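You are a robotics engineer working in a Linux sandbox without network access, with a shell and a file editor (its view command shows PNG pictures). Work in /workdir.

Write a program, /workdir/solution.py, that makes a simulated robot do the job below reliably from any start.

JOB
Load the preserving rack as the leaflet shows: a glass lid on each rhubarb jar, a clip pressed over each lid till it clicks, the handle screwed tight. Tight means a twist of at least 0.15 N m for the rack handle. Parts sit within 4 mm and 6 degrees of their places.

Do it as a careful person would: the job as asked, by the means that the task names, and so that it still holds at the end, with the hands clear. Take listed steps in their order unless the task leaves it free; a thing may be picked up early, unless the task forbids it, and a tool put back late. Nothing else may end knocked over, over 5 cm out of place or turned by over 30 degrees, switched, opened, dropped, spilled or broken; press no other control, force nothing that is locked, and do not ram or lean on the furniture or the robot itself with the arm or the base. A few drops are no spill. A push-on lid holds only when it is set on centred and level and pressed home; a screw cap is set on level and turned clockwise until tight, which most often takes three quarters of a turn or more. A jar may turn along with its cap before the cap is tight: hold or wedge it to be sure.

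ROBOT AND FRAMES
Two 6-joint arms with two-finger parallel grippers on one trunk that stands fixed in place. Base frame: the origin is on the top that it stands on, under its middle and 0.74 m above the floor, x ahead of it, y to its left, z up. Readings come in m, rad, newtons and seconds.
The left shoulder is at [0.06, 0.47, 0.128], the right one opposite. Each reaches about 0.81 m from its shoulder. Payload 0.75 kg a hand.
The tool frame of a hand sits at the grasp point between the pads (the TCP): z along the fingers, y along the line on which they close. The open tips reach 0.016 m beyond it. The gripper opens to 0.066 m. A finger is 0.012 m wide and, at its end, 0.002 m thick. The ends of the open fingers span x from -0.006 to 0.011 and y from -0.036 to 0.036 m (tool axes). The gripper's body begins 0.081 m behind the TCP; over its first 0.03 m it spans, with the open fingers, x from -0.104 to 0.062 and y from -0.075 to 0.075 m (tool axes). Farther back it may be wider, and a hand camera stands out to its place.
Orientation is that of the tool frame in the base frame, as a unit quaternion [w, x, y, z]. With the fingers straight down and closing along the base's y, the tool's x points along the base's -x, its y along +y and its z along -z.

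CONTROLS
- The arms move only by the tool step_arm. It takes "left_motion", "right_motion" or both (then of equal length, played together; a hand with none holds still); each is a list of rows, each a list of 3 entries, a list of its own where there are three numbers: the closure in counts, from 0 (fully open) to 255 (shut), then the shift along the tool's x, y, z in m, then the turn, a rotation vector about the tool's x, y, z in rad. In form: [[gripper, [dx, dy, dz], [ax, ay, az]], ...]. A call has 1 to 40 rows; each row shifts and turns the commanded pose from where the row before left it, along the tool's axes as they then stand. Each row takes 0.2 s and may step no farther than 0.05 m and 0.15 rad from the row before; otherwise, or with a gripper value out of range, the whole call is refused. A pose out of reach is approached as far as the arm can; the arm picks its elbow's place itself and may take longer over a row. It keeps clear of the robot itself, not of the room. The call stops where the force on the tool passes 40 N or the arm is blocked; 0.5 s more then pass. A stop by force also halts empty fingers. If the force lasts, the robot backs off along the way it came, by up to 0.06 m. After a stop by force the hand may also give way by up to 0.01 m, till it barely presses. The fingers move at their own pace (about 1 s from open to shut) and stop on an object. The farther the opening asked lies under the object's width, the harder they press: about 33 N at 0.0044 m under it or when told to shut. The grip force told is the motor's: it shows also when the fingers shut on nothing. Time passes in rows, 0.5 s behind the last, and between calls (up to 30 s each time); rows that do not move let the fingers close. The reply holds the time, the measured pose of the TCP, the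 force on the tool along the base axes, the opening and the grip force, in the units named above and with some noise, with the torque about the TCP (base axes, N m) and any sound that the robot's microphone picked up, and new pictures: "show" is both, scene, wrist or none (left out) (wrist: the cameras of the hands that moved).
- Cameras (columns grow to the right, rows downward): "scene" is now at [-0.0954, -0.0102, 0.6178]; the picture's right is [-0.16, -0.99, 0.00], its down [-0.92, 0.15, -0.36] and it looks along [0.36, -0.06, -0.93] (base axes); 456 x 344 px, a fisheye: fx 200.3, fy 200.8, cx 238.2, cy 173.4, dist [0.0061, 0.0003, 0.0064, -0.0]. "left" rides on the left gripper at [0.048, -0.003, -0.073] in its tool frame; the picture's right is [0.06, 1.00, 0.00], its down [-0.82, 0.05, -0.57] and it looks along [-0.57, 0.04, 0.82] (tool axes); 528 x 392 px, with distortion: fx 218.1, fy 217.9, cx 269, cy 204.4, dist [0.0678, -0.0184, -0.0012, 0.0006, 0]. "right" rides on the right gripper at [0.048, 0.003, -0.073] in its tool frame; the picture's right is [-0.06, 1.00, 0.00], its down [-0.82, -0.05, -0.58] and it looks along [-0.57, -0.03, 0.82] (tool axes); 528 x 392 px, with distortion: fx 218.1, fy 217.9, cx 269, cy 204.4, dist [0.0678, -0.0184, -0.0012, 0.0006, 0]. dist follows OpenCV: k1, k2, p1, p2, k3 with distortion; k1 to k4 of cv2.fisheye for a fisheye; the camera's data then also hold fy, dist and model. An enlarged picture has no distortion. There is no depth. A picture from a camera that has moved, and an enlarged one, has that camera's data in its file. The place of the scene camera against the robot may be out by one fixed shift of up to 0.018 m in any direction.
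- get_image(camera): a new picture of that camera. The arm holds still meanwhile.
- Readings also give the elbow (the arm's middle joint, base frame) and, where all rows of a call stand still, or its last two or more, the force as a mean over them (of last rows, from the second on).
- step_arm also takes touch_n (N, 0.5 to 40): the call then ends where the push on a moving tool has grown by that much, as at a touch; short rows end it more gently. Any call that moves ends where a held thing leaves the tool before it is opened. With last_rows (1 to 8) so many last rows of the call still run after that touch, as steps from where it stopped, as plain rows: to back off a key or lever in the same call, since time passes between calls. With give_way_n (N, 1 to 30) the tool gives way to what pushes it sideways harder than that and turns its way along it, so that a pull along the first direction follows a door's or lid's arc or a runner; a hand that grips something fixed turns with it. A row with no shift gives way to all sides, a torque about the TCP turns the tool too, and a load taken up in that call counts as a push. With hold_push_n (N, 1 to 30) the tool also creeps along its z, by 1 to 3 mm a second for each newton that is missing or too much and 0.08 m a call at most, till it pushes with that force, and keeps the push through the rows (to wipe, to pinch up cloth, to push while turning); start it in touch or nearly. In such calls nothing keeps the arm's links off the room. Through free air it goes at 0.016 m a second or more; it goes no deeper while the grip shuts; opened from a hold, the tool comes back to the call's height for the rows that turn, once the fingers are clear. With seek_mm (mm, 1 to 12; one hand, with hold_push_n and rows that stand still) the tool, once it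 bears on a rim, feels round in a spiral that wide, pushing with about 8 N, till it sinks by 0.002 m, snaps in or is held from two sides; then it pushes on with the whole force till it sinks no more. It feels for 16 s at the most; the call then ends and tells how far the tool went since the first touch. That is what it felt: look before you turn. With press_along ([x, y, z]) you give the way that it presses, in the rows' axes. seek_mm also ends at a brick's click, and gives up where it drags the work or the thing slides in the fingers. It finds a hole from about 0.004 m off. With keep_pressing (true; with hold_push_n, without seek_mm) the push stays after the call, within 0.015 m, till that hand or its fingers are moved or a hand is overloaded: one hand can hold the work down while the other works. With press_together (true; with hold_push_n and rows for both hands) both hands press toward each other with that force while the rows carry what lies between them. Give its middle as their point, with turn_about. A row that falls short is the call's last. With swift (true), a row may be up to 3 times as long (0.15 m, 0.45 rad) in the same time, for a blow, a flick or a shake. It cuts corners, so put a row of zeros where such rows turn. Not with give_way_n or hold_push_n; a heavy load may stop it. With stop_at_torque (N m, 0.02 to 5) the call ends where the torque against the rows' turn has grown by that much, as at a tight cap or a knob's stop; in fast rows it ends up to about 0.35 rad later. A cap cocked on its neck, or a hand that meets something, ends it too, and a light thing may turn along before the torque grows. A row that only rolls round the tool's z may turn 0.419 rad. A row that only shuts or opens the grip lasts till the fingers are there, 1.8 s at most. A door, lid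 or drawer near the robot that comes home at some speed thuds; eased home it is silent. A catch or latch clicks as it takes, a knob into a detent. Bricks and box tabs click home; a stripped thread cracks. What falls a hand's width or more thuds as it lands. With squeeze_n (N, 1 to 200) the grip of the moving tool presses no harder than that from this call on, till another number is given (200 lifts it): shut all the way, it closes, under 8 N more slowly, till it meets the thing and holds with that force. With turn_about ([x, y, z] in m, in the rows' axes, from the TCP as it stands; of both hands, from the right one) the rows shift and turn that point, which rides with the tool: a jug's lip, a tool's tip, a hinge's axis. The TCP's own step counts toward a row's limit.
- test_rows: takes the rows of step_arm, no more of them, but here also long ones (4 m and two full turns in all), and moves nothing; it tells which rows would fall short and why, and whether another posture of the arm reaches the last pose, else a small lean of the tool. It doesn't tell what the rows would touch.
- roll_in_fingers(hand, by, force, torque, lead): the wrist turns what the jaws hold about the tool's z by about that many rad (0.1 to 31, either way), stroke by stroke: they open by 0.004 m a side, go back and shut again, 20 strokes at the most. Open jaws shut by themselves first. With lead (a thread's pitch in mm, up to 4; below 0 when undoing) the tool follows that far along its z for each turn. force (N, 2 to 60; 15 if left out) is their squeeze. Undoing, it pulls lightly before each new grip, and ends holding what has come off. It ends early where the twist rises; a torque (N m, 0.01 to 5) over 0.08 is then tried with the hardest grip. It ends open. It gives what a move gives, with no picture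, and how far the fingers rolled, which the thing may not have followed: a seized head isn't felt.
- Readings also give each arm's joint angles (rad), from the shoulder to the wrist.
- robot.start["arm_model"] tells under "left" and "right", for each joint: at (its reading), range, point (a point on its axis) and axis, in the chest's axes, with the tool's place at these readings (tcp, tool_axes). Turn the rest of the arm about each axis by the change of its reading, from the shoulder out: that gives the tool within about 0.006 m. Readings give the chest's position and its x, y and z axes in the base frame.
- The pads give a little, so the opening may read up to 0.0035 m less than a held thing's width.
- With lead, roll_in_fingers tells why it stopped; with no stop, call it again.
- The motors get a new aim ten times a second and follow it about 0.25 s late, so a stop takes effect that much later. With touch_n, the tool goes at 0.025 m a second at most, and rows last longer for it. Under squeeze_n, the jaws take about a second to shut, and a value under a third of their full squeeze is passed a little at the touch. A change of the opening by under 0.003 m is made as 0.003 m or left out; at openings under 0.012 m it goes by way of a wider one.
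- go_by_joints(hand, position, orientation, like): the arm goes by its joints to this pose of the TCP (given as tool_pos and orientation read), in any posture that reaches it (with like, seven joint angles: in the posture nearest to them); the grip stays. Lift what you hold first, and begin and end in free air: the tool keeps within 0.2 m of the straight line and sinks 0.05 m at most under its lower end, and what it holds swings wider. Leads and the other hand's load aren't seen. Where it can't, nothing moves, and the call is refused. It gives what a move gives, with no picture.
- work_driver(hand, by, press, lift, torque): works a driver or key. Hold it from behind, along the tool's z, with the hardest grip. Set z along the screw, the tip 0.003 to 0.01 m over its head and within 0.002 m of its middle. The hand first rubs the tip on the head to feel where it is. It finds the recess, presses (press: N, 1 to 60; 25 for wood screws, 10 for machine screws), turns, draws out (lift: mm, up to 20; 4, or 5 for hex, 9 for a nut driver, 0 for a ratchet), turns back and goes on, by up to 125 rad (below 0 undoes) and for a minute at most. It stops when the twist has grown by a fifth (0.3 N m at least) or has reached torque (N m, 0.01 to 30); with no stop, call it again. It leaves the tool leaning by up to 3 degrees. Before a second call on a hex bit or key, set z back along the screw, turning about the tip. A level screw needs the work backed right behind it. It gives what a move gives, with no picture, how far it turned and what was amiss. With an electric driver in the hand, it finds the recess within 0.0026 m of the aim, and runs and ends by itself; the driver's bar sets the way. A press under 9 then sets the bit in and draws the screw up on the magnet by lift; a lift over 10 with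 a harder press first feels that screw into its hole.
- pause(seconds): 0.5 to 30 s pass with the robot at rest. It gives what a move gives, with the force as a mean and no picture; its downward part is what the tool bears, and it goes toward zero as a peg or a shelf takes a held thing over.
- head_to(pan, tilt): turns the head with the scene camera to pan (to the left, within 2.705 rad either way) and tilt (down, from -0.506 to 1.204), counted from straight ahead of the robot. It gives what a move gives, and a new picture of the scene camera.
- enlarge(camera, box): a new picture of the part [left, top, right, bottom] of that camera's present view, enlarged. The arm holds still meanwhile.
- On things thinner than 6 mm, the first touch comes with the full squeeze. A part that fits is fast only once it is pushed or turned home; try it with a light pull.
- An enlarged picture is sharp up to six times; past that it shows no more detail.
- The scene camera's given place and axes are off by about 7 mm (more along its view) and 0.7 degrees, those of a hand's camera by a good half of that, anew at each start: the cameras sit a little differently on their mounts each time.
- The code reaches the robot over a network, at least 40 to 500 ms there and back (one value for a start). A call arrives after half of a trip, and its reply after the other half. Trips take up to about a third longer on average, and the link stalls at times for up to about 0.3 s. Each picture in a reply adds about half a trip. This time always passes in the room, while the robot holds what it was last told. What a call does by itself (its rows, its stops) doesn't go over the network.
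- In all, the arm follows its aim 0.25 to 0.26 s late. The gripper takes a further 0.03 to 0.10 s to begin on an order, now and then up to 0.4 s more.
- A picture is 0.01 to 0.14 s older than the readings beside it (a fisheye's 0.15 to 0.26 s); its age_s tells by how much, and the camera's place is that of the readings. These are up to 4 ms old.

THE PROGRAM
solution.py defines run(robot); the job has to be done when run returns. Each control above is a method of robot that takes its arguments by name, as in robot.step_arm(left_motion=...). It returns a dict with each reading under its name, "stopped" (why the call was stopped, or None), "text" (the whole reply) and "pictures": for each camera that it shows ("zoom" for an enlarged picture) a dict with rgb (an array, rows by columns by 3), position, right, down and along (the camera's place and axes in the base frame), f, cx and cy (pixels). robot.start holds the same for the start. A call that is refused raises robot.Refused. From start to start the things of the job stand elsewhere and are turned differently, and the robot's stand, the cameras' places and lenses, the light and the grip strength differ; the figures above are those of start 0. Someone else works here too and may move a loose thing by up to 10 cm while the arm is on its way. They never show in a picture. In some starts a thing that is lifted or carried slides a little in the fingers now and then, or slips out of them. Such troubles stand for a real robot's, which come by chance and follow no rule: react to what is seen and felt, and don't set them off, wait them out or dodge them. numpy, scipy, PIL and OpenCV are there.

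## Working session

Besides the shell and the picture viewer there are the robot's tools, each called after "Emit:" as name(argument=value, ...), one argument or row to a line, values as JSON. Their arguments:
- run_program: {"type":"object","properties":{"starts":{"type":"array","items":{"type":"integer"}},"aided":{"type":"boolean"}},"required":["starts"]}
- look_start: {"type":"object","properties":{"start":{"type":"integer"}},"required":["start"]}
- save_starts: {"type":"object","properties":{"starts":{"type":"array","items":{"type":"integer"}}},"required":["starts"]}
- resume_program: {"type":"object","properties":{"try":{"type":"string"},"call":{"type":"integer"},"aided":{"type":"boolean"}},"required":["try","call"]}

Start 0 reads:
time_s: 0.0
left_tool_pos: [0.3116, 0.2805, 0.3072]
left_orientation: [-0.003, 0.001, 1.0, 0.002]
left_ft_force: [0.2, 0.3, 1.8]
left_wrist_torque: [0.04, 0.03, 0.01]
left_opening: 0.0659
left_finger_force: 0.1
left_joint angles: [0.646, -0.112, 0.0, 1.433, 0.0, 1.829, 0.644]
left_elbow: [0.081, 0.4549, 0.4329]
right_tool_pos: [0.3957, -0.4698, 0.2042]
right_orientation: [-0.005, -0.002, 1.0, -0.001]
right_ft_force: [-0.6, -0.4, 0.2]
right_wrist_torque: [0.02, 0.01, 0.0]
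right_opening: 0.0659
right_finger_force: 0.1
right_joint angles: [0.002, -0.068, 0.0, 1.73, -0.002, 1.491, -0.003]
right_elbow: [0.0991, -0.4699, 0.431]
chest position: [-0.0, 0.0001, 0.128]
chest axes: [[1.0, 0.0, 0.0], [0.0, 1.0, 0.0], [0.0, 0.0, 1.0]]
head pan, tilt: [-0.157, 1.201]
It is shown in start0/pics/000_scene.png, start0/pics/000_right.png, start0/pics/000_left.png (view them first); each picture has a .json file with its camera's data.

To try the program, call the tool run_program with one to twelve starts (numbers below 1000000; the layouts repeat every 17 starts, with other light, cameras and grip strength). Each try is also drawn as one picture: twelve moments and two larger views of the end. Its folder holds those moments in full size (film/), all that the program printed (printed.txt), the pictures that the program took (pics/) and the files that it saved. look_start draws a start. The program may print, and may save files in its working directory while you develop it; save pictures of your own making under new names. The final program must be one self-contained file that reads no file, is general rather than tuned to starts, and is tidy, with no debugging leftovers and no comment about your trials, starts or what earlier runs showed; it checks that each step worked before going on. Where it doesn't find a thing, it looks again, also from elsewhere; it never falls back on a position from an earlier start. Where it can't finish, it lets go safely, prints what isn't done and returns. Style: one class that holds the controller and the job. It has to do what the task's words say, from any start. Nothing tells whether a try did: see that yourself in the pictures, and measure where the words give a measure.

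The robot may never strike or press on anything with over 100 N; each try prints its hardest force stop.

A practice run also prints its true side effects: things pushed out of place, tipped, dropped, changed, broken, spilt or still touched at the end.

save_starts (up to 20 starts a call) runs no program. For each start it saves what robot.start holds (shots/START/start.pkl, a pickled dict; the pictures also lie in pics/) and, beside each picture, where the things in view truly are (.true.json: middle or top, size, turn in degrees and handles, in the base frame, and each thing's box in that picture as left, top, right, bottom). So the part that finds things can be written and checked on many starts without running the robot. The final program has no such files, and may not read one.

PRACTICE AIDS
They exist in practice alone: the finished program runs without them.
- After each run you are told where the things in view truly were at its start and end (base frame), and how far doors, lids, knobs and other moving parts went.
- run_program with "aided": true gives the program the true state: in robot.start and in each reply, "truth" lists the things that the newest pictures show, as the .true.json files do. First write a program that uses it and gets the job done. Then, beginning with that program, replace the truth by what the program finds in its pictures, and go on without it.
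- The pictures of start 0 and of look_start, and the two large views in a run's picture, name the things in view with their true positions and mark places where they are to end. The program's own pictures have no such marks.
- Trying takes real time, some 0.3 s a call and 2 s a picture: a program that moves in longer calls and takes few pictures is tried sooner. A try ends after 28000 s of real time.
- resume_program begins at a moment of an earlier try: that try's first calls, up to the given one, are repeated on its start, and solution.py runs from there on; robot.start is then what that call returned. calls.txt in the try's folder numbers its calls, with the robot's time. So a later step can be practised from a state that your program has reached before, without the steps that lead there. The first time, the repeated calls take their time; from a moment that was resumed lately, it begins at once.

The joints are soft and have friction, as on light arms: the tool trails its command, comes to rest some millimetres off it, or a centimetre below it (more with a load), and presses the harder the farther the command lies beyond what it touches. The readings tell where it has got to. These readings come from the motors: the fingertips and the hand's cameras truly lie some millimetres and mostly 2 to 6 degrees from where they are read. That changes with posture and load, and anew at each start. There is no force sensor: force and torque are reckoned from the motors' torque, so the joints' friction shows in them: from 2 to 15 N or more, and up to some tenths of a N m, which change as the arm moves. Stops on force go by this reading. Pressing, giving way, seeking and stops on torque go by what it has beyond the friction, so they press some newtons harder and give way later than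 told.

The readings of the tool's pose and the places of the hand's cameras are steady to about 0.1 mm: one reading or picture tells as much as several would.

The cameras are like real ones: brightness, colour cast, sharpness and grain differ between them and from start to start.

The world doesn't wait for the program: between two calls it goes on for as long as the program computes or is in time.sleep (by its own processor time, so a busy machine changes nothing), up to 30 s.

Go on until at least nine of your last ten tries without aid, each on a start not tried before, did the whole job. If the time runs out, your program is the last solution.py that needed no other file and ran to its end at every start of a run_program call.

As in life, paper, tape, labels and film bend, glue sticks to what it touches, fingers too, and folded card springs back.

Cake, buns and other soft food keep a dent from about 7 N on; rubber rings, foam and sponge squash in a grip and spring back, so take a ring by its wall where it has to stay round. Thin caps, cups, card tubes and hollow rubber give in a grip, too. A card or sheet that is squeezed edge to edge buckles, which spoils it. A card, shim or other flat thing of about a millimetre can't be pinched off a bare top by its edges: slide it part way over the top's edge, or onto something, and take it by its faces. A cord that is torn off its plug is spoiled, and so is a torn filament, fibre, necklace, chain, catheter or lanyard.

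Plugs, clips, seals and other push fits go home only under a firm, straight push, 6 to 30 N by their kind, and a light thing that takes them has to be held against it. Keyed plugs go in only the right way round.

```bash
cd /workdir; ls -laR . | head -60; cat start0/pics/*.json; nproc; free -g; python3 -c "import numpy, scipy, cv2, sys; print(sys.version, numpy.__version__, scipy.__version__, cv2.__version__)"; pip list 2>/dev/null
```

```text
.:
total 16
drwxr-xr-x  4 agent agent 4096 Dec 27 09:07 .
drwxr-xr-x 22 root  root  4096 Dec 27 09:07 ..
drwxr-xr-x  2 agent agent 4096 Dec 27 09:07 pics
drwxr-xr-x  3 agent agent 4096 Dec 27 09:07 start0

./pics:
total 8
drwxr-xr-x 2 agent agent 4096 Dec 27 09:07 .
drwxr-xr-x 4 agent agent 4096 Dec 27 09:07 ..

./start0:
total 12
drwxr-xr-x 3 agent agent 4096 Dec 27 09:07 .
drwxr-xr-x 4 agent agent 4096 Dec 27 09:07 ..
drwxr-xr-x 2 agent agent 4096 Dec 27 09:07 pics

./start0/pics:
total 864
drwxr-xr-x 2 agent agent   4096 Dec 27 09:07 .
drwxr-xr-x 3 agent agent   4096 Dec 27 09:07 ..
-rw-r--r-- 1 agent agent    274 Jan  1  1970 000_left.json
-rw-r--r-- 1 agent agent 330080 Jan  1  1970 000_left.png
-rw-r--r-- 1 agent agent    280 Jan  1  1970 000_right.json
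-rw-r--r-- 1 agent agent 269743 Jan  1  1970 000_right.png
-rw-r--r-- 1 agent agent    273 Jan  1  1970 000_scene.json
-rw-r--r-- 1 agent agent 260901 Jan  1  1970 000_scene.png
{"position": [0.264, 0.2774, 0.3798], "right": [-0.0584, 0.9983, 0.0041], "down": [0.8202, 0.0456, 0.5702], "along": [0.569, 0.0367, -0.8215], "f": 218.1, "cx": 269.0, "cy": 204.4, "fy": 217.9, "dist": [0.0678, -0.0184, -0.0012, 0.0006, 0], "model": "radial", "age_s": 0.09}{"position": [0.3496, -0.4665, 0.2784], "right": [0.0557, 0.9985, -0.0038], "down": [0.8231, -0.0437, 0.5663], "along": [0.5652, -0.0346, -0.8242], "f": 218.1, "cx": 269.0, "cy": 204.4, "fy": 217.9, "dist": [0.0678, -0.0184, -0.0012, 0.0006, 0], "model": "radial", "age_s": 0.093}{"position": [-0.0954, -0.0102, 0.6178], "right": [-0.1569, -0.9876, 0.0], "down": [-0.9205, 0.1463, -0.3624], "along": [0.3579, -0.0569, -0.932], "f": 200.3, "cx": 238.2, "cy": 173.4, "fy": 200.8, "dist": [0.0061, 0.0003, 0.0064, -0.0], "model": "fisheye", "age_s": 0.213}2
               total        used        free      shared  buff/cache   available
Mem:               3           0           3           0           0           3
Swap:              0           0           0
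3.13.15 (main, Aug  5 2026, 12:25:43) [GCC 15.3.0] 2.3.5 1.16.1 4.12.0
```

View /workdir/start0/pics/000_scene.png

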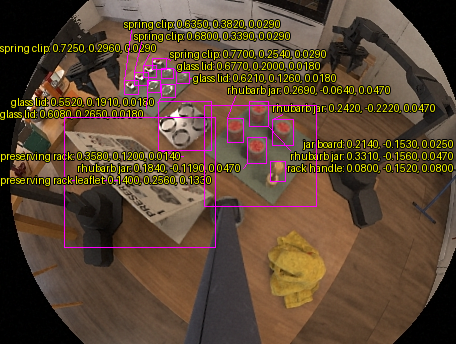

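View /workdir/start0/pics/000_left.png

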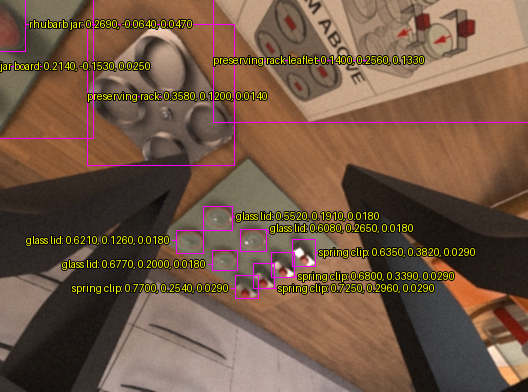

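View /workdir/start0/pics/000_right.png

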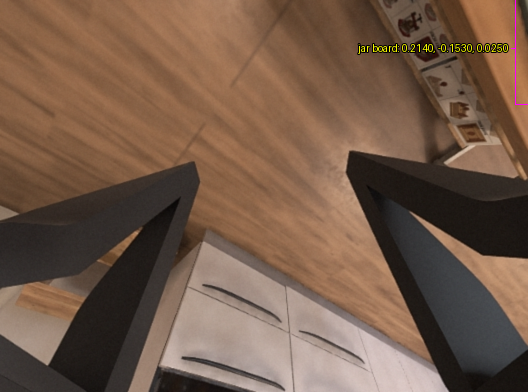

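Emit:
save_starts(
  starts=[0,1,2,3,4,5,6,7,8,9,10,11,12,13,14,15,16],
)

```text
shots/0: start.pkl, pics/000_scene.true.json, pics/000_right.true.json, pics/000_left.true.json
start 1: the simulator could not run this start; take another
start 2: the simulator could not run this start; take another
shots/3: start.pkl, pics/000_scene.true.json, pics/000_right.true.json, pics/000_left.true.json
shots/4: start.pkl, pics/000_scene.true.json, pics/000_right.true.json, pics/000_left.true.json
shots/5: start.pkl, pics/000_scene.true.json, pics/000_right.true.json, pics/000_left.true.json
start 6: the simulator could not run this start; take another
start 7: the simulator could not run this start; take another
start 8: the simulator could not run this start; take another
shots/9: start.pkl, pics/000_scene.true.json, pics/000_right.true.json, pics/000_left.true.json
shots/10: start.pkl, pics/000_scene.true.json, pics/000_right.true.json, pics/000_left.true.json
start 11: the simulator could not run this start; take another
shots/12: start.pkl, pics/000_scene.true.json, pics/000_right.true.json, pics/000_left.true.json
start 13: the simulator could not run this start; take another
start 14: the simulator could not run this start; take another
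shots/15: start.pkl, pics/000_scene.true.json, pics/000_right.true.json, pics/000_left.true.json
shots/16: start.pkl, pics/000_scene.true.json, pics/000_right.true.json, pics/000_left.true.json
```

Emit:
look_start(
  start=1,
)

```text
start 1: the simulator could not run this start; take another
```

```bash
cd /workdir; ls -R shots | head -30; cat shots/0/pics/000_scene.true.json; python3 -c "
import pickle
d=pickle.load(open('shots/0/start.pkl','rb'))
for k,v in d.items():
    if k!='pictures': print(k, ':', v)
for k,v in d['pictures'].items():
    print(k,{a:(b if a!='rgb' else b.shape) for a,b in v.items()})
"
```

```text
shots:
0
10
12
15
16
3
4
5
9

shots/0:
pics
start.pkl

shots/0/pics:
000_left.json
000_left.png
000_left.true.json
000_right.json
000_right.png
000_right.true.json
000_scene.json
000_scene.png
000_scene.true.json

shots/10:
pics
start.pkl

{"time_s": 0.0, "things": [{"name": "preserving rack", "centre": [0.358, 0.12, 0.014], "size": [0.166, 0.166, 0.027], "yaw": 35.0, "tilt": 0, "foot_top_z": [0.0, 0.027], "box": [158, 101, 211, 150]}, {"name": "rhubarb jar", "centre": [0.184, -0.119, 0.047], "size": [0.056, 0.056, 0.075], "yaw": 54.0, "tilt": 0, "foot_top_z": [0.009, 0.084], "box": [247, 137, 266, 163]}, {"name": "glass lid", "centre": [0.621, 0.126, 0.018], "size": [0.056, 0.056, 0.018], "yaw": 46.0, "tilt": 0, "foot_top_z": [0.009, 0.027], "box": [176, 72, 189, 83]}, {"name": "rhubarb jar", "centre": [0.269, -0.064, 0.047], "size": [0.056, 0.056, 0.075], "yaw": 22.0, "tilt": 0, "foot_top_z": [0.009, 0.084], "box": [227, 118, 243, 142]}, {"name": "glass lid", "centre": [0.677, 0.2, 0.018], "size": [0.056, 0.056, 0.018], "yaw": 46.0, "tilt": 0, "foot_top_z": [0.009, 0.027], "box": [161, 68, 173, 78]}, {"name": "rhubarb jar", "centre": [0.242,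 -0.222, 0.047], "size": [0.056, 0.056, 0.075], "yaw": 67.0, "tilt": 0, "foot_top_z": [0.009, 0.084], "box": [272, 119, 293, 145]}, {"name": "glass lid", "centre": [0.552, 0.191, 0.018], "size": [0.056, 0.056, 0.018], "yaw": 46.0, "tilt": 0, "foot_top_z": [0.009, 0.027], "box": [161, 84, 175, 97]}, {"name": "rhubarb jar", "centre": [0.331, -0.156, 0.047], "size": [0.056, 0.056, 0.075], "yaw": 34.0, "tilt": 0, "foot_top_z": [0.009, 0.084], "box": [249, 101, 268, 126]}, {"name": "glass lid", "centre": [0.608, 0.265, 0.018], "size": [0.056, 0.056, 0.018], "yaw": 46.0, "tilt": 0, "foot_top_z": [0.009, 0.027], "box": [147, 80, 160, 92]}, {"name": "spring clip", "centre": [0.77, 0.254, 0.029], "size": [0.064, 0.018, 0.04], "yaw": 50.0, "tilt": 0, "foot_top_z": [0.009, 0.049], "box": [152, 58, 166, 69]}, {"name": "spring clip", "centre": [0.725, 0.296, 0.029], "size": [0.064, 0.018, 0.04], "yaw": 41.0, "tilt": 0, "foot_top_z": [0.009, 0.049], "box": [143, 65, 156, 77]}, {"name": "spring clip", "centre": [0.68, 0.339, 0.029], "size": [0.064, 0.018, 0.04], "yaw": 48.0, "tilt": 0, "foot_top_z": [0.009, 0.049], "box": [134, 72, 148, 85]}, {"name": "spring clip", "centre": [0.635, 0.382, 0.029], "size": [0.064, 0.018, 0.04], "yaw": 43.0, "tilt": 0, "foot_top_z": [0.009, 0.049], "box": [124, 80, 138, 94]}, {"name": "rack handle", "centre": [0.08, -0.152, 0.08], "size": [0.032, 0.032, 0.141], "yaw": 42.0, "tilt": 0, "foot_top_z": [0.009, 0.15], "box": [270, 161, 285, 181]}, {"name": "preserving rack leaflet", "centre": [0.14, 0.256, 0.133], "size": [0.42, 0.193, 0.265], "yaw": 48.0, "tilt": 0, "foot_top_z": [0.0, 0.265], "box": [64, 117, 215, 247]}, {"name": "jar board", "centre": [0.214, -0.153, 0.025], "size": [0.3, 0.29, 0.049], "yaw": 42.0, "tilt": 0, "foot_top_z": [0.0, 0.049], "box":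 [204, 105, 316, 206]}]}stopped : None
text : time_s: 0.0
left_tool_pos: [0.3116, 0.2805, 0.3072]
left_orientation: [-0.003, 0.001, 1.0, 0.002]
left_ft_force: [0.2, 0.3, 1.8]
left_wrist_torque: [0.04, 0.03, 0.01]
left_opening: 0.0659
left_finger_force: 0.1
left_joint angles: [0.646, -0.112, 0.0, 1.433, 0.0, 1.829, 0.644]
left_elbow: [0.081, 0.4549, 0.4329]
right_tool_pos: [0.3957, -0.4698, 0.2042]
right_orientation: [-0.005, -0.002, 1.0, -0.001]
right_ft_force: [-0.6, -0.4, 0.2]
right_wrist_torque: [0.02, 0.01, 0.0]
right_opening: 0.0659
right_finger_force: 0.1
right_joint angles: [0.002, -0.068, 0.0, 1.73, -0.002, 1.491, -0.003]
right_elbow: [0.0991, -0.4699, 0.431]
chest position: [-0.0, 0.0001, 0.128]
chest axes: [[1.0, 0.0, 0.0], [0.0, 1.0, 0.0], [0.0, 0.0, 1.0]]
head pan, tilt: [-0.157, 1.201]
time_s : 0.0
left_tool_pos : [0.3116, 0.2805, 0.3072]
left_orientation : [-0.003, 0.001, 1.0, 0.002]
left_ft_force : [0.2, 0.3, 1.8]
left_wrist_torque : [0.04, 0.03, 0.01]
left_opening : 0.0659
left_finger_force : 0.1
left_joint angles : [0.646, -0.112, 0.0, 1.433, 0.0, 1.829, 0.644]
left_elbow : [0.081, 0.4549, 0.4329]
right_tool_pos : [0.3957, -0.4698, 0.2042]
right_orientation : [-0.005, -0.002, 1.0, -0.001]
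right_ft_force : [-0.6, -0.4, 0.2]
right_wrist_torque : [0.02, 0.01, 0.0]
right_opening : 0.0659
right_finger_force : 0.1
right_joint angles : [0.002, -0.068, 0.0, 1.73, -0.002, 1.491, -0.003]
right_elbow : [0.0991, -0.4699, 0.431]
chest position : [-0.0, 0.0001, 0.128]
chest axes : [[1.0, 0.0, 0.0], [0.0, 1.0, 0.0], [0.0, 0.0, 1.0]]
head pan, tilt : [-0.157, 1.201]
arm_model : {'left': {'at': [0.64577, -0.1117, 0.0, 1.43274, 0.00052, 1.82841, 0.64385], 'range': [[-3.05433, 3.05433], [-1.81514, 1.22173], [0.0, 0.0], [0.03491, 3.10669], [-3.05433, 3.05433], [-1.8326, 2.19911], [-3.05433, 3.05433]], 'point': [[0.06, 0.47, -0.048], [0.06, 0.47, 0.0], [0.06, 0.47, 0.0], [0.0806, 0.4545, 0.3048], [0.2353, 0.3379, 0.3542], [0.3127, 0.2796, 0.379], [0.312, 0.28, 0.2742]], 'axis': [[0.0, 0.0, -1.0], [0.6018, 0.7987, 0.0], [0.0, 0.0, 0.0], [0.6018, 0.7987, 0.0], [-0.7739, 0.5831, -0.2472], [0.6019, 0.7986, -0.0006], [0.0065, -0.0042, 1.0]], 'slides': [False, False, False, False, False, False, False], 'tcp': [0.3115, 0.2804, 0.1792], 'tool_axes': [[-1.0, 0.0013, 0.0057], [0.0013, 1.0, 0.0042], [-0.0057, 0.0042, -1.0]]}, 'right': {'at': [0.00209, -0.06754, 0.0, 1.7298, -0.00262, 1.49051, -0.00279], 'range': [[-3.05433, 3.05433], [-1.81514, 1.22173], [0.0, 0.0], [0.03491, 3.10669], [-3.05433, 3.05433], [-1.8326, 2.19911], [-3.05433, 3.05433]], 'point': [[0.06, -0.47, -0.048], [0.06, -0.47, 0.0], [0.06, -0.47, 0.0], [0.0992, -0.4699, 0.3034], [0.2983, -0.4695, 0.2851], [0.3979, -0.4693, 0.276], [0.3967, -0.4696, 0.1712]], 'axis': [[0.0, 0.0, 1.0], [-0.002, 1.0, 0.0], [0.0, 0.0, 0.0], [-0.002, 1.0, 0.0], [0.9958, 0.002, -0.0914], [-0.0023, 1.0, -0.0026], [-0.0112, -0.0026, -0.9999]], 'slides': [False, False, False, False, False, False, False], 'tcp': [0.3958, -0.4698, 0.0762], 'tool_axes':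 [[-0.9999, -0.0042, 0.0104], [-0.0042, 1.0, -0.0026], [-0.0104, -0.0026, -0.9999]]}}
scene {'position': array([-0.0954, -0.0102,  0.6178]), 'right': array([-0.1569, -0.9876,  0.    ]), 'down': array([-0.9205,  0.1463, -0.3624]), 'along': array([ 0.3579, -0.0569, -0.932 ]), 'f': 200.3, 'cx': 238.2, 'cy': 173.4, 'fy': 200.8, 'dist': array([ 0.0061,  0.0003,  0.0064, -0.    ]), 'model': 'fisheye', 'age_s': 0.213, 'rgb': (344, 456, 3)}
right {'position': array([ 0.3496, -0.4665,  0.2784]), 'right': array([ 0.0557,  0.9985, -0.0038]), 'down': array([ 0.8231, -0.0437,  0.5663]), 'along': array([ 0.5652, -0.0346, -0.8242]), 'f': 218.1, 'cx': 269.0, 'cy': 204.4, 'fy': 217.9, 'dist': array([ 0.0678, -0.0184, -0.0012,  0.0006,  0.    ]), 'model': 'radial', 'age_s': 0.093, 'rgb': (392, 528, 3)}
left {'position': array([0.264 , 0.2774, 0.3798]), 'right': array([-0.0584,  0.9983,  0.0041]), 'down': array([0.8202, 0.0456, 0.5702]), 'along': array([ 0.569 ,  0.0367, -0.8215]), 'f': 218.1, 'cx': 269.0, 'cy': 204.4, 'fy': 217.9, 'dist': array([ 0.0678, -0.0184, -0.0012,  0.0006,  0.    ]), 'model': 'radial', 'age_s': 0.09, 'rgb': (392, 528, 3)}
```

Emit:
save_starts(
  starts=[17,18,19,20,21,22,23,24,25,26,27,28,29,30,31,32,33],
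)

```text
shots/17: start.pkl, pics/000_scene.true.json, pics/000_right.true.json, pics/000_left.true.json
start 18: the simulator could not run this start; take another
shots/19: start.pkl, pics/000_scene.true.json, pics/000_right.true.json, pics/000_left.true.json
shots/20: start.pkl, pics/000_scene.true.json, pics/000_right.true.json, pics/000_left.true.json
shots/21: start.pkl, pics/000_scene.true.json, pics/000_right.true.json, pics/000_left.true.json
shots/22: start.pkl, pics/000_scene.true.json, pics/000_right.true.json, pics/000_left.true.json
start 23: the simulator could not run this start; take another
shots/24: start.pkl, pics/000_scene.true.json, pics/000_right.true.json, pics/000_left.true.json
shots/25: start.pkl, pics/000_scene.true.json, pics/000_right.true.json, pics/000_left.true.json
start 26: the simulator could not run this start; take another
shots/27: start.pkl, pics/000_scene.true.json, pics/000_right.true.json, pics/000_left.true.json
shots/28: start.pkl, pics/000_scene.true.json, pics/000_right.true.json, pics/000_left.true.json
shots/29: start.pkl, pics/000_scene.true.json, pics/000_right.true.json, pics/000_left.true.json
shots/30: start.pkl, pics/000_scene.true.json, pics/000_right.true.json, pics/000_left.true.json
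shots/31: start.pkl, pics/000_scene.true.json, pics/000_right.true.json, pics/000_left.true.json
shots/32: start.pkl, pics/000_scene.true.json, pics/000_right.true.json, pics/000_left.true.json
start 33: the simulator could not run this start; take another
```

```bash
cd /workdir; mkdir -p tools view; cat > tools/mont.py <<'E'
import sys, cv2, numpy as np
def mont(files, cols, out, scale=1.0, labels=None):
    ims=[]
    for i,f in enumerate(files):
        im=cv2.imread(f) if isinstance(f,str) else f
        if scale!=1: im=cv2.resize(im,None,fx=scale,fy=scale,interpolation=cv2.INTER_CUBIC if scale>1 else cv2.INTER_AREA)
        im=im.copy()
        t=labels[i] if labels else (f[-28:] if isinstance(f,str) else str(i))
        cv2.putText(im,t,(3,12),cv2.FONT_HERSHEY_SIMPLEX,0.4,(0,255,255),1)
        ims.append(im)
    h=max(i.shape[0] for i in ims); w=max(i.shape[1] for i in ims)
    rows=(len(ims)+cols-1)//cols
    M=np.zeros((rows*h,cols*w,3),np.uint8)
    for k,i in enumerate(ims):
        M[k//cols*h:k//cols*h+i.shape[0],k%cols*w:k%cols*w+i.shape[1]]=i
    cv2.imwrite(out,M)
if __name__=='__main__':
    mont(sys.argv[4:],int(sys.argv[2]),sys.argv[1],float(sys.argv[3]))
E
python3 tools/mont.py view/a.png 4 1 $(for s in 0 3 4 5 9 10 12 15 16 17 19 20; do echo shots/$s/pics/000_scene.png; done)
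python3 tools/mont.py view/b.png 4 1 $(for s in 21 22 24 25 27 28 29 30 31 32; do echo shots/$s/pics/000_scene.png; done)
python3 - <<'E'
import json,glob,pickle
for s in sorted(int(x.split('/')[1]) for x in glob.glob('shots/*')):
    d=pickle.load(open(f'shots/{s}/start.pkl','rb'))
    T={}
    for c in ['scene','left','right']:
        for t in json.load(open(f'shots/{s}/pics/000_{c}.true.json'))['things']:
            T[(t['name'],tuple(t.get('centre',t.get('top'))))]=t
    print('START',s,d['left_tool_pos'],d['right_tool_pos'],d['head pan, tilt'],d['pictures']['scene']['position'], d['chest position'])
    names=sorted(set(k[0] for k in T))
    for n in names:
        ts=[t for k,t in T.items() if k[0]==n]
        print('   ',n,ts[0]['size'],[(t['centre'][:2],t['yaw']) for t in ts], ts[0]['foot_top_z'])
E
```

```text
START 0 [0.3116, 0.2805, 0.3072] [0.3957, -0.4698, 0.2042] [-0.157, 1.201] [-0.0954 -0.0102  0.6178] [-0.0, 0.0001, 0.128]
    glass lid [0.056, 0.056, 0.018] [([0.621, 0.126], 46.0), ([0.677, 0.2], 46.0), ([0.552, 0.191], 46.0), ([0.608, 0.265], 46.0)] [0.009, 0.027]
    jar board [0.3, 0.29, 0.049] [([0.214, -0.153], 42.0)] [0.0, 0.049]
    preserving rack [0.166, 0.166, 0.027] [([0.358, 0.12], 35.0)] [0.0, 0.027]
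    preserving rack leaflet [0.42, 0.193, 0.265] [([0.14, 0.256], 48.0)] [0.0, 0.265]
    rack handle [0.032, 0.032, 0.141] [([0.08, -0.152], 42.0)] [0.009, 0.15]
    rhubarb jar [0.056, 0.056, 0.075] [([0.184, -0.119], 54.0), ([0.269, -0.064], 22.0), ([0.242, -0.222], 67.0), ([0.331, -0.156], 34.0)] [0.009, 0.084]
    spring clip [0.064, 0.018, 0.04] [([0.77, 0.254], 50.0), ([0.725, 0.296], 41.0), ([0.68, 0.339], 48.0), ([0.635, 0.382], 43.0)] [0.009, 0.049]
START 3 [0.3237, 0.2648, 0.2494] [0.3963, -0.4694, 0.2432] [-0.047, 1.011] [-0.0772 -0.0039  0.6319] [-0.0, -0.0, 0.128]
    glass lid [0.056, 0.056, 0.018] [([0.582, 0.156], 39.0), ([0.647, 0.222], 39.0), ([0.522, 0.23], 39.0), ([0.587, 0.296], 39.0)] [0.009, 0.027]
    lid board [0.3, 0.29, 0.009] [([0.606, 0.285], 39.0)] [0.0, 0.009]
    preserving rack [0.166, 0.166, 0.027] [([0.374, 0.111], 60.0)] [0.0, 0.027]
    preserving rack leaflet [0.42, 0.193, 0.265] [([0.257, 0.342], 37.0)] [0.0, 0.265]
    rack handle [0.032, 0.032, 0.141] [([0.052, -0.129], 36.0)] [0.009, 0.15]
    rhubarb jar [0.056, 0.056, 0.075] [([0.159, -0.107], 48.0), ([0.249, -0.06], 16.0), ([0.207, -0.214], 61.0), ([0.302, -0.157], 28.0)] [0.009, 0.084]
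    spring clip [0.064, 0.018, 0.04] [([0.746, 0.263], 43.0), ([0.707, 0.311], 34.0), ([0.668, 0.36], 41.0), ([0.629, 0.408], 36.0)] [0.009, 0.049]
START 4 [0.3309, 0.3252, 0.3188] [0.3956, -0.4697, 0.2042] [-0.25, 1.162] [-0.0931 -0.0171  0.6203] [-0.0001, 0.0, 0.1279]
    glass lid [0.056, 0.056, 0.018] [([0.594, 0.152], 39.0), ([0.658, 0.218], 39.0), ([0.533, 0.226], 39.0), ([0.598, 0.292], 39.0)] [0.009, 0.027]
    lid board [0.3, 0.29, 0.009] [([0.617, 0.281], 39.0)] [0.0, 0.009]
    preserving rack [0.166, 0.166, 0.027] [([0.379, 0.111], 29.0)] [0.0, 0.027]
    preserving rack leaflet [0.42, 0.193, 0.265] [([0.183, 0.263], 43.0)] [0.0, 0.265]
    rack handle [0.032, 0.032, 0.141] [([0.057, -0.148], 45.0)] [0.009, 0.15]
    rhubarb jar [0.056, 0.056, 0.075] [([0.159, -0.11], 57.0), ([0.24, -0.049], 25.0), ([0.223, -0.209], 70.0), ([0.308, -0.138], 37.0)] [0.009, 0.084]
    spring clip [0.064, 0.018, 0.04] [([0.757, 0.26], 43.0), ([0.718, 0.308], 34.0), ([0.678, 0.356], 41.0), ([0.639, 0.404], 36.0)] [0.009, 0.049]
START 5 [0.2957, 0.2972, 0.315] [0.3956, -0.4707, 0.204] [-0.147, 0.913] [-0.0701 -0.0132  0.6403] [-0.0003, 0.0001, 0.128]
    glass lid [0.056, 0.056, 0.018] [([0.612, 0.134], 47.0), ([0.668, 0.208], 47.0), ([0.543, 0.199], 47.0), ([0.598, 0.273], 47.0)] [0.009, 0.027]
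    jar board [0.3, 0.29, 0.049] [([0.191, -0.141], 45.0)] [0.0, 0.049]
    preserving rack [0.166, 0.166, 0.027] [([0.338, 0.11], 37.0)] [0.0, 0.027]
    preserving rack leaflet [0.42, 0.193, 0.265] [([0.274, 0.355], 47.0)] [0.0, 0.265]
    rack handle [0.032, 0.032, 0.141] [([0.057, -0.148], 45.0)] [0.009, 0.15]
    rhubarb jar [0.056, 0.056, 0.075] [([0.159, -0.11], 57.0), ([0.24, -0.049], 25.0), ([0.223, -0.209], 70.0), ([0.308, -0.138], 37.0)] [0.009, 0.084]
    spring clip [0.064, 0.018, 0.04] [([0.76, 0.263], 51.0), ([0.714, 0.306], 42.0), ([0.669, 0.348], 49.0), ([0.623, 0.39], 44.0)] [0.009, 0.049]
START 9 [0.3527, 0.3713, 0.3072] [0.3957, -0.471, 0.204] [-0.002, 0.846] [-6.430e-02 -2.000e-04  6.467e-01] [0.0001, 0.0, 0.1281]
    glass lid [0.056, 0.056, 0.018] [([0.586, 0.14], 44.0), ([0.645, 0.212], 44.0), ([0.52, 0.209], 44.0), ([0.579, 0.28], 44.0)] [0.009, 0.027]
    lid board [0.3, 0.29, 0.009] [([0.599, 0.271], 44.0)] [0.0, 0.009]
    preserving rack [0.166, 0.166, 0.027] [([0.329, 0.122], 47.0)] [0.0, 0.027]
    preserving rack leaflet [0.42, 0.193, 0.265] [([0.223, 0.294], 54.0)] [0.0, 0.265]
    rack handle [0.032, 0.032, 0.141] [([0.059, -0.135], 38.0)] [0.009, 0.15]
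    rhubarb jar [0.056, 0.056, 0.075] [([0.165, -0.109], 50.0), ([0.254, -0.06], 18.0), ([0.216, -0.215], 63.0), ([0.309, -0.156], 30.0)] [0.009, 0.084]
    spring clip [0.064, 0.018, 0.04] [([0.74, 0.261], 48.0), ([0.697, 0.306], 39.0), ([0.654, 0.351], 46.0), ([0.611, 0.395], 41.0)] [0.009, 0.049]
START 10 [0.367, 0.3715, 0.2649] [0.3964, -0.4704, 0.2604] [0.194, 1.084] [-0.085   0.0148  0.626 ] [0.0002, -0.0, 0.1279]
    glass lid [0.056, 0.056, 0.018] [([0.605, 0.162], 44.0), ([0.664, 0.234], 44.0), ([0.538, 0.23], 44.0), ([0.597, 0.301], 44.0)] [0.009, 0.027]
    lid board [0.3, 0.29, 0.009] [([0.617, 0.293], 44.0)] [0.0, 0.009]
    preserving rack [0.166, 0.166, 0.027] [([0.363, 0.127], 30.0)] [0.0, 0.027]
    preserving rack leaflet [0.42, 0.193, 0.265] [([0.264, 0.341], 44.0)] [0.0, 0.265]
    rack handle [0.032, 0.032, 0.141] [([0.057, -0.151], 42.0)] [0.009, 0.15]
    rhubarb jar [0.056, 0.056, 0.075] [([0.162, -0.117], 54.0), ([0.246, -0.061], 22.0), ([0.22, -0.219], 67.0), ([0.308, -0.153], 34.0)] [0.009, 0.084]
    spring clip [0.064, 0.018, 0.04] [([0.758, 0.284], 48.0), ([0.715, 0.329], 39.0), ([0.671, 0.373], 46.0), ([0.628, 0.417], 41.0)] [0.009, 0.049]
START 12 [0.3048, 0.2874, 0.3095] [0.3504, -0.0524, 0.2125] [0.012, 0.766] [-0.0589  0.0012  0.6544] [-0.0001, -0.0002, 0.1281]
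    glass lid [0.056, 0.056, 0.018] [([0.609, 0.127], 47.0), ([0.665, 0.201], 47.0), ([0.54, 0.192], 47.0), ([0.595, 0.266], 47.0)] [0.009, 0.027]
    jar board [0.3, 0.29, 0.049] [([0.203, -0.153], 43.0)] [0.0, 0.049]
    preserving rack [0.166, 0.166, 0.027] [([0.36, 0.105], 48.0)] [0.0, 0.027]
    preserving rack leaflet [0.42, 0.193, 0.265] [([0.191, 0.243], 42.0)] [0.0, 0.265]
    rack handle [0.032, 0.032, 0.141] [([0.068, -0.155], 43.0)] [0.009, 0.15]
    rhubarb jar [0.056, 0.056, 0.075] [([0.172, -0.12], 55.0), ([0.256, -0.064], 23.0), ([0.232, -0.222], 68.0), ([0.32, -0.155], 35.0)] [0.009, 0.084]
    spring clip [0.064, 0.018, 0.04] [([0.757, 0.255], 51.0), ([0.712, 0.298], 42.0), ([0.667, 0.34], 49.0), ([0.622, 0.383], 44.0)] [0.009, 0.049]
START 15 [0.3169, 0.3414, 0.2449] [0.3964, -0.4703, 0.2392] [0.325, 0.808] [-0.0668  0.0313  0.6503] [-0.0001, -0.0, 0.128]
    glass lid [0.056, 0.056, 0.018] [([0.619, 0.192], 40.0), ([0.683, 0.259], 40.0), ([0.558, 0.265], 40.0), ([0.622, 0.331], 40.0)] [0.009, 0.027]
    lid board [0.3, 0.29, 0.009] [([0.641, 0.321], 40.0)] [0.0, 0.009]
    preserving rack [0.166, 0.166, 0.027] [([0.401, 0.15], 55.0)] [0.0, 0.027]
    preserving rack leaflet [0.42, 0.193, 0.265] [([0.153, 0.251], 47.0)] [0.0, 0.265]
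    rack handle [0.032, 0.032, 0.141] [([0.095, -0.099], 33.0)] [0.009, 0.15]
    rhubarb jar [0.056, 0.056, 0.075] [([0.204, -0.083], 45.0), ([0.296, -0.041], 13.0), ([0.245, -0.193], 58.0), ([0.343, -0.141], 25.0)] [0.009, 0.084]
    spring clip [0.064, 0.018, 0.04] [([0.781, 0.302], 44.0), ([0.741, 0.349], 35.0), ([0.701, 0.397], 42.0), ([0.662, 0.444], 37.0)] [0.009, 0.049]
START 16 [0.3286, 0.395, 0.2415] [0.3961, -0.4702, 0.2367] [-0.162, 0.981] [-0.0757 -0.0138  0.6344] [-0.0001, 0.0, 0.1279]
    glass lid [0.056, 0.056, 0.018] [([0.585, 0.155], 44.0), ([0.644, 0.225], 44.0), ([0.519, 0.223], 44.0), ([0.579, 0.294], 44.0)] [0.009, 0.027]
    lid board [0.3, 0.29, 0.009] [([0.598, 0.285], 44.0)] [0.0, 0.009]
    preserving rack [0.166, 0.166, 0.027] [([0.35, 0.124], 64.0)] [0.0, 0.027]
    preserving rack leaflet [0.42, 0.193, 0.265] [([0.156, 0.267], 45.0)] [0.0, 0.265]
    rack handle [0.032, 0.032, 0.141] [([0.052, -0.139], 41.0)] [0.009, 0.15]
    rhubarb jar [0.056, 0.056, 0.075] [([0.157, -0.108], 53.0), ([0.243, -0.054], 21.0), ([0.214, -0.211], 66.0), ([0.303, -0.147], 33.0)] [0.009, 0.084]
    spring clip [0.064, 0.018, 0.04] [([0.74, 0.275], 48.0), ([0.697, 0.32], 39.0), ([0.654, 0.365], 46.0), ([0.611, 0.409], 41.0)] [0.009, 0.049]
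START 17 [0.4031, 0.3214, 0.2144] [0.396, -0.4699, 0.209] [-0.229, 0.864] [-0.068  -0.0214  0.6448] [-0.0, 0.0, 0.1281]
    glass lid [0.056, 0.056, 0.018] [([0.621, 0.126], 46.0), ([0.677, 0.2], 46.0), ([0.552, 0.191], 46.0), ([0.608, 0.265], 46.0)] [0.009, 0.027]
    lid board [0.3, 0.29, 0.009] [([0.628, 0.257], 46.0)] [0.0, 0.009]
    preserving rack [0.166, 0.166, 0.027] [([0.358, 0.12], 35.0)] [0.0, 0.027]
    preserving rack leaflet [0.42, 0.193, 0.265] [([0.14, 0.256], 48.0)] [0.0, 0.265]
    rack handle [0.032, 0.032, 0.141] [([0.08, -0.152], 42.0)] [0.009, 0.15]
    rhubarb jar [0.056, 0.056, 0.075] [([0.184, -0.119], 54.0), ([0.269, -0.064], 22.0), ([0.242, -0.222], 67.0), ([0.331, -0.156], 34.0)] [0.009, 0.084]
    spring clip [0.064, 0.018, 0.04] [([0.77, 0.254], 50.0), ([0.725, 0.296], 41.0), ([0.68, 0.339], 48.0), ([0.635, 0.382], 43.0)] [0.009, 0.049]
START 19 [0.3024, 0.289, 0.2701] [0.3967, -0.4697, 0.265] [0.195, 1.201] [-0.0958  0.0127  0.6178] [0.0, 0.0001, 0.1279]
    glass lid [0.056, 0.056, 0.018] [([0.614, 0.136], 51.0), ([0.665, 0.214], 51.0), ([0.541, 0.196], 51.0), ([0.591, 0.273], 51.0)] [0.009, 0.027]
    lid board [0.3, 0.29, 0.009] [([0.612, 0.267], 51.0)] [0.0, 0.009]
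    preserving rack [0.166, 0.166, 0.027] [([0.349, 0.106], 28.0)] [0.0, 0.027]
    preserving rack leaflet [0.42, 0.193, 0.265] [([0.225, 0.237], 59.0)] [0.0, 0.295]
    rack handle [0.032, 0.032, 0.141] [([0.073, -0.156], 45.0)] [0.009, 0.15]
    rhubarb jar [0.056, 0.056, 0.075] [([0.176, -0.117], 57.0), ([0.257, -0.057], 25.0), ([0.24, -0.216], 70.0), ([0.324, -0.146], 37.0)] [0.009, 0.084]
    spring clip [0.064, 0.018, 0.04] [([0.753, 0.275], 55.0), ([0.705, 0.314], 46.0), ([0.657, 0.353], 53.0), ([0.608, 0.392], 48.0)] [0.009, 0.049]
START 20 [0.3883, 0.4373, 0.3051] [0.3953, -0.4699, 0.2039] [-0.002, 1.201] [-0.0946 -0.      0.6178] [0.0, -0.0001, 0.1279]
    glass lid [0.056, 0.056, 0.018] [([0.582, 0.156], 39.0), ([0.647, 0.222], 39.0), ([0.522, 0.23], 39.0), ([0.587, 0.296], 39.0)] [0.009, 0.027]
    lid board [0.3, 0.29, 0.009] [([0.606, 0.285], 39.0)] [0.0, 0.009]
    preserving rack [0.166, 0.166, 0.027] [([0.374, 0.111], 60.0)] [0.0, 0.027]
    preserving rack leaflet [0.42, 0.193, 0.265] [([0.257, 0.342], 37.0)] [0.0, 0.265]
    rack handle [0.032, 0.032, 0.141] [([0.052, -0.129], 36.0)] [0.009, 0.15]
    rhubarb jar [0.056, 0.056, 0.075] [([0.159, -0.107], 48.0), ([0.249, -0.06], 16.0), ([0.207, -0.214], 61.0), ([0.302, -0.157], 28.0)] [0.009, 0.084]
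    spring clip [0.064, 0.018, 0.04] [([0.746, 0.263], 43.0), ([0.707, 0.311], 34.0), ([0.668, 0.36], 41.0), ([0.629, 0.408], 36.0)] [0.009, 0.049]
START 21 [0.273, 0.2263, 0.3259] [0.396, -0.4698, 0.2043] [-0.103, 1.194] [-0.0942 -0.0068  0.6182] [-0.0, 0.0001, 0.128]
    glass lid [0.056, 0.056, 0.018] [([0.594, 0.152], 39.0), ([0.658, 0.218], 39.0), ([0.533, 0.226], 39.0), ([0.598, 0.292], 39.0)] [0.009, 0.027]
    jar board [0.3, 0.29, 0.049] [([0.191, -0.141], 45.0)] [0.0, 0.049]
    preserving rack [0.166, 0.166, 0.027] [([0.379, 0.111], 29.0)] [0.0, 0.027]
    preserving rack leaflet [0.42, 0.193, 0.265] [([0.183, 0.263], 43.0)] [0.0, 0.265]
    rack handle [0.032, 0.032, 0.141] [([0.057, -0.148], 45.0)] [0.009, 0.15]
    rhubarb jar [0.056, 0.056, 0.075] [([0.159, -0.11], 57.0), ([0.24, -0.049], 25.0), ([0.223, -0.209], 70.0), ([0.308, -0.138], 37.0)] [0.009, 0.084]
    spring clip [0.064, 0.018, 0.04] [([0.757, 0.26], 43.0), ([0.718, 0.308], 34.0), ([0.678, 0.356], 41.0), ([0.639, 0.404], 36.0)] [0.009, 0.049]
START 22 [0.2799, 0.217, 0.3157] [0.3958, -0.4704, 0.2039] [-0.195, 1.201] [-0.0959 -0.0127  0.6178] [-0.0002, -0.0002, 0.128]
    glass lid [0.056, 0.056, 0.018] [([0.612, 0.134], 47.0), ([0.668, 0.208], 47.0), ([0.543, 0.199], 47.0), ([0.598, 0.273], 47.0)] [0.009, 0.027]
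    jar board [0.3, 0.29, 0.049] [([0.191, -0.141], 45.0)] [0.0, 0.049]
    preserving rack [0.166, 0.166, 0.027] [([0.338, 0.11], 37.0)] [0.0, 0.027]
    preserving rack leaflet [0.42, 0.193, 0.265] [([0.275, 0.355], 47.0)] [0.0, 0.265]
    rack handle [0.032, 0.032, 0.141] [([0.057, -0.148], 45.0)] [0.009, 0.15]
    rhubarb jar [0.056, 0.056, 0.075] [([0.159, -0.11], 57.0), ([0.24, -0.049], 25.0), ([0.223, -0.209], 70.0), ([0.308, -0.138], 37.0)] [0.009, 0.084]
    spring clip [0.064, 0.018, 0.04] [([0.76, 0.263], 51.0), ([0.714, 0.306], 42.0), ([0.669, 0.348], 49.0), ([0.623, 0.39], 44.0)] [0.009, 0.049]
START 24 [0.352, 0.2807, 0.2739] [0.3963, -0.47, 0.269] [0.466, 1.201] [-0.1016  0.0294  0.6178] [-0.0001, -0.0, 0.1279]
    glass lid [0.056, 0.056, 0.018] [([0.604, 0.164], 44.0), ([0.662, 0.235], 44.0), ([0.537, 0.232], 44.0), ([0.596, 0.303], 44.0)] [0.009, 0.027]
    lid board [0.3, 0.29, 0.009] [([0.615, 0.295], 44.0)] [0.0, 0.009]
    preserving rack [0.166, 0.166, 0.027] [([0.321, 0.105], 45.0)] [0.0, 0.027]
    preserving rack leaflet [0.42, 0.193, 0.265] [([0.184, 0.303], 35.0)] [0.0, 0.265]
    rack handle [0.032, 0.032, 0.141] [([0.068, -0.154], 44.0)] [0.009, 0.15]
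    rhubarb jar [0.056, 0.056, 0.075] [([0.171, -0.116], 56.0), ([0.253, -0.056], 24.0), ([0.234, -0.215], 69.0), ([0.319, -0.145], 36.0)] [0.009, 0.084]
    spring clip [0.064, 0.018, 0.04] [([0.757, 0.286], 48.0), ([0.713, 0.33], 39.0), ([0.67, 0.375], 46.0), ([0.627, 0.419], 41.0)] [0.009, 0.049]
START 25 [0.3794, 0.303, 0.2656] [0.3971, -0.4708, 0.2617] [0.192, 0.922] [-0.0715  0.0172  0.6396] [-0.0, -0.0, 0.1281]
    glass lid [0.056, 0.056, 0.018] [([0.615, 0.142], 45.0), ([0.673, 0.214], 45.0), ([0.548, 0.21], 45.0), ([0.606, 0.281], 45.0)] [0.009, 0.027]
    lid board [0.3, 0.29, 0.009] [([0.626, 0.273], 45.0)] [0.0, 0.009]
    preserving rack [0.166, 0.166, 0.027] [([0.354, 0.12], 24.0)] [0.0, 0.027]
    preserving rack leaflet [0.42, 0.193, 0.265] [([0.214, 0.274], 62.0)] [0.0, 0.275]
    rack handle [0.032, 0.032, 0.141] [([0.065, -0.153], 47.0)] [0.009, 0.15]
    rhubarb jar [0.056, 0.056, 0.075] [([0.166, -0.11], 59.0), ([0.245, -0.047], 27.0), ([0.234, -0.206], 72.0), ([0.316, -0.132], 39.0)] [0.009, 0.084]
    spring clip [0.064, 0.018, 0.04] [([0.768, 0.265], 49.0), ([0.724, 0.309], 40.0), ([0.68, 0.353], 47.0), ([0.637, 0.397], 42.0)] [0.009, 0.049]
START 27 [0.3039, 0.2886, 0.3354] [0.3956, -0.4705, 0.2046] [0.283, 1.189] [-0.096   0.0185  0.6186] [-0.0, -0.0, 0.128]
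    glass lid [0.056, 0.056, 0.018] [([0.605, 0.162], 44.0), ([0.664, 0.234], 44.0), ([0.538, 0.23], 44.0), ([0.597, 0.301], 44.0)] [0.009, 0.027]
    jar board [0.3, 0.29, 0.049] [([0.192, -0.15], 42.0)] [0.0, 0.049]
    preserving rack [0.166, 0.166, 0.027] [([0.363, 0.127], 30.0)] [0.0, 0.027]
    preserving rack leaflet [0.42, 0.193, 0.265] [([0.264, 0.341], 44.0)] [0.0, 0.265]
    rack handle [0.032, 0.032, 0.141] [([0.057, -0.151], 42.0)] [0.009, 0.15]
    rhubarb jar [0.056, 0.056, 0.075] [([0.162, -0.117], 54.0), ([0.246, -0.061], 22.0), ([0.22, -0.219], 67.0), ([0.308, -0.153], 34.0)] [0.009, 0.084]
    spring clip [0.064, 0.018, 0.04] [([0.758, 0.284], 48.0), ([0.715, 0.329], 39.0), ([0.671, 0.373], 46.0), ([0.628, 0.417], 41.0)] [0.009, 0.049]
START 28 [0.3711, 0.4166, 0.2523] [0.3962, -0.4696, 0.2483] [0.024, 1.178] [-0.0924  0.0017  0.6192] [0.0, -0.0, 0.1282]
    glass lid [0.056, 0.056, 0.018] [([0.617, 0.137], 44.0), ([0.676, 0.208], 44.0), ([0.551, 0.206], 44.0), ([0.611, 0.276], 44.0)] [0.009, 0.027]
    lid board [0.3, 0.29, 0.009] [([0.631, 0.267], 44.0)] [0.0, 0.009]
    preserving rack [0.166, 0.166, 0.027] [([0.354, 0.132], 37.0)] [0.0, 0.027]
    preserving rack leaflet [0.42, 0.193, 0.265] [([0.196, 0.294], 40.0)] [0.0, 0.265]
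    rack handle [0.032, 0.032, 0.141] [([0.064, -0.149], 40.0)] [0.009, 0.15]
    rhubarb jar [0.056, 0.056, 0.075] [([0.17, -0.12], 52.0), ([0.256, -0.067], 20.0), ([0.225, -0.224], 65.0), ([0.315, -0.161], 32.0)] [0.009, 0.084]
    spring clip [0.064, 0.018, 0.04] [([0.772, 0.257], 48.0), ([0.729, 0.302], 39.0), ([0.686, 0.347], 46.0), ([0.644, 0.392], 41.0)] [0.009, 0.049]
START 29 [0.3252, 0.3319, 0.2503] [0.3532, -0.0254, 0.2101] [-0.058, 0.745] [-0.0579 -0.0059  0.6566] [-0.0, 0.0002, 0.128]
    glass lid [0.056, 0.056, 0.018] [([0.609, 0.127], 47.0), ([0.665, 0.201], 47.0), ([0.54, 0.192], 47.0), ([0.595, 0.266], 47.0)] [0.009, 0.027]
    jar board [0.3, 0.29, 0.049] [([0.203, -0.153], 43.0)] [0.0, 0.049]
    preserving rack [0.166, 0.166, 0.027] [([0.36, 0.105], 48.0)] [0.0, 0.027]
    preserving rack leaflet [0.42, 0.193, 0.265] [([0.191, 0.243], 42.0)] [0.0, 0.265]
    rack handle [0.032, 0.032, 0.141] [([0.068, -0.155], 43.0)] [0.009, 0.15]
    rhubarb jar [0.056, 0.056, 0.075] [([0.172, -0.12], 55.0), ([0.256, -0.064], 23.0), ([0.232, -0.222], 68.0), ([0.32, -0.155], 35.0)] [0.009, 0.084]
    spring clip [0.064, 0.018, 0.04] [([0.757, 0.255], 51.0), ([0.712, 0.298], 42.0), ([0.667, 0.34], 49.0), ([0.622, 0.383], 44.0)] [0.009, 0.049]
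START 30 [0.2713, 0.2287, 0.3286] [0.3955, -0.4699, 0.2048] [-0.316, 0.883] [-0.0715 -0.0289  0.6432] [-0.0002, -0.0, 0.1281]
    glass lid [0.056, 0.056, 0.018] [([0.582, 0.166], 45.0), ([0.64, 0.238], 45.0), ([0.515, 0.233], 45.0), ([0.572, 0.305], 45.0)] [0.009, 0.027]
    jar board [0.3, 0.29, 0.049] [([0.191, -0.137], 48.0)] [0.0, 0.049]
    preserving rack [0.166, 0.166, 0.027] [([0.345, 0.104], 36.0)] [0.0, 0.027]
    preserving rack leaflet [0.42, 0.193, 0.265] [([0.135, 0.248], 40.0)] [0.0, 0.265]
    rack handle [0.032, 0.032, 0.141] [([0.058, -0.151], 48.0)] [0.009, 0.15]
    rhubarb jar [0.056, 0.056, 0.075] [([0.158, -0.107], 60.0), ([0.236, -0.042], 28.0), ([0.227, -0.202], 73.0), ([0.308, -0.126], 40.0)] [0.009, 0.084]
    spring clip [0.064, 0.018, 0.04] [([0.734, 0.29], 49.0), ([0.69, 0.334], 40.0), ([0.646, 0.377], 47.0), ([0.602, 0.421], 42.0)] [0.009, 0.049]
START 31 [0.404, 0.3948, 0.2662] [0.3964, -0.4697, 0.2611] [-0.072, 1.122] [-0.0873 -0.0052  0.6232] [0.0001, -0.0003, 0.1281]
    glass lid [0.056, 0.056, 0.018] [([0.604, 0.135], 46.0), ([0.661, 0.208], 46.0), ([0.536, 0.201], 46.0), ([0.593, 0.274], 46.0)] [0.009, 0.027]
    lid board [0.3, 0.29, 0.009] [([0.613, 0.266], 46.0)] [0.0, 0.009]
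    preserving rack [0.166, 0.166, 0.027] [([0.368, 0.128], 59.0)] [0.0, 0.027]
    preserving rack leaflet [0.42, 0.193, 0.265] [([0.28, 0.356], 42.0)] [0.0, 0.265]
    rack handle [0.032, 0.032, 0.141] [([0.064, -0.163], 49.0)] [0.009, 0.15]
    rhubarb jar [0.056, 0.056, 0.075] [([0.164, -0.117], 61.0), ([0.241, -0.051], 29.0), ([0.234, -0.211], 74.0), ([0.314, -0.134], 41.0)] [0.009, 0.084]
    spring clip [0.064, 0.018, 0.04] [([0.754, 0.261], 50.0), ([0.71, 0.305], 41.0), ([0.665, 0.348], 48.0), ([0.62, 0.391], 43.0)] [0.009, 0.049]
START 32 [0.27, 0.2295, 0.3262] [0.3958, -0.4704, 0.2047] [0.433, 0.873] [-0.0748  0.0393  0.6442] [-0.0001, 0.0001, 0.128]
    glass lid [0.056, 0.056, 0.018] [([0.619, 0.192], 40.0), ([0.683, 0.259], 40.0), ([0.558, 0.265], 40.0), ([0.622, 0.331], 40.0)] [0.009, 0.027]
    jar board [0.3, 0.29, 0.049] [([0.228, -0.12], 33.0)] [0.0, 0.049]
    preserving rack [0.166, 0.166, 0.027] [([0.401, 0.15], 55.0)] [0.0, 0.027]
    preserving rack leaflet [0.42, 0.193, 0.265] [([0.149, 0.252], 48.0)] [0.0, 0.265]
    rack handle [0.032, 0.032, 0.141] [([0.095, -0.099], 33.0)] [0.009, 0.15]
    rhubarb jar [0.056, 0.056, 0.075] [([0.204, -0.083], 45.0), ([0.296, -0.041], 13.0), ([0.245, -0.193], 58.0), ([0.343, -0.141], 25.0)] [0.009, 0.084]
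    spring clip [0.064, 0.018, 0.04] [([0.781, 0.302], 44.0), ([0.741, 0.349], 35.0), ([0.701, 0.397], 42.0), ([0.662, 0.444], 37.0)] [0.009, 0.049]
```

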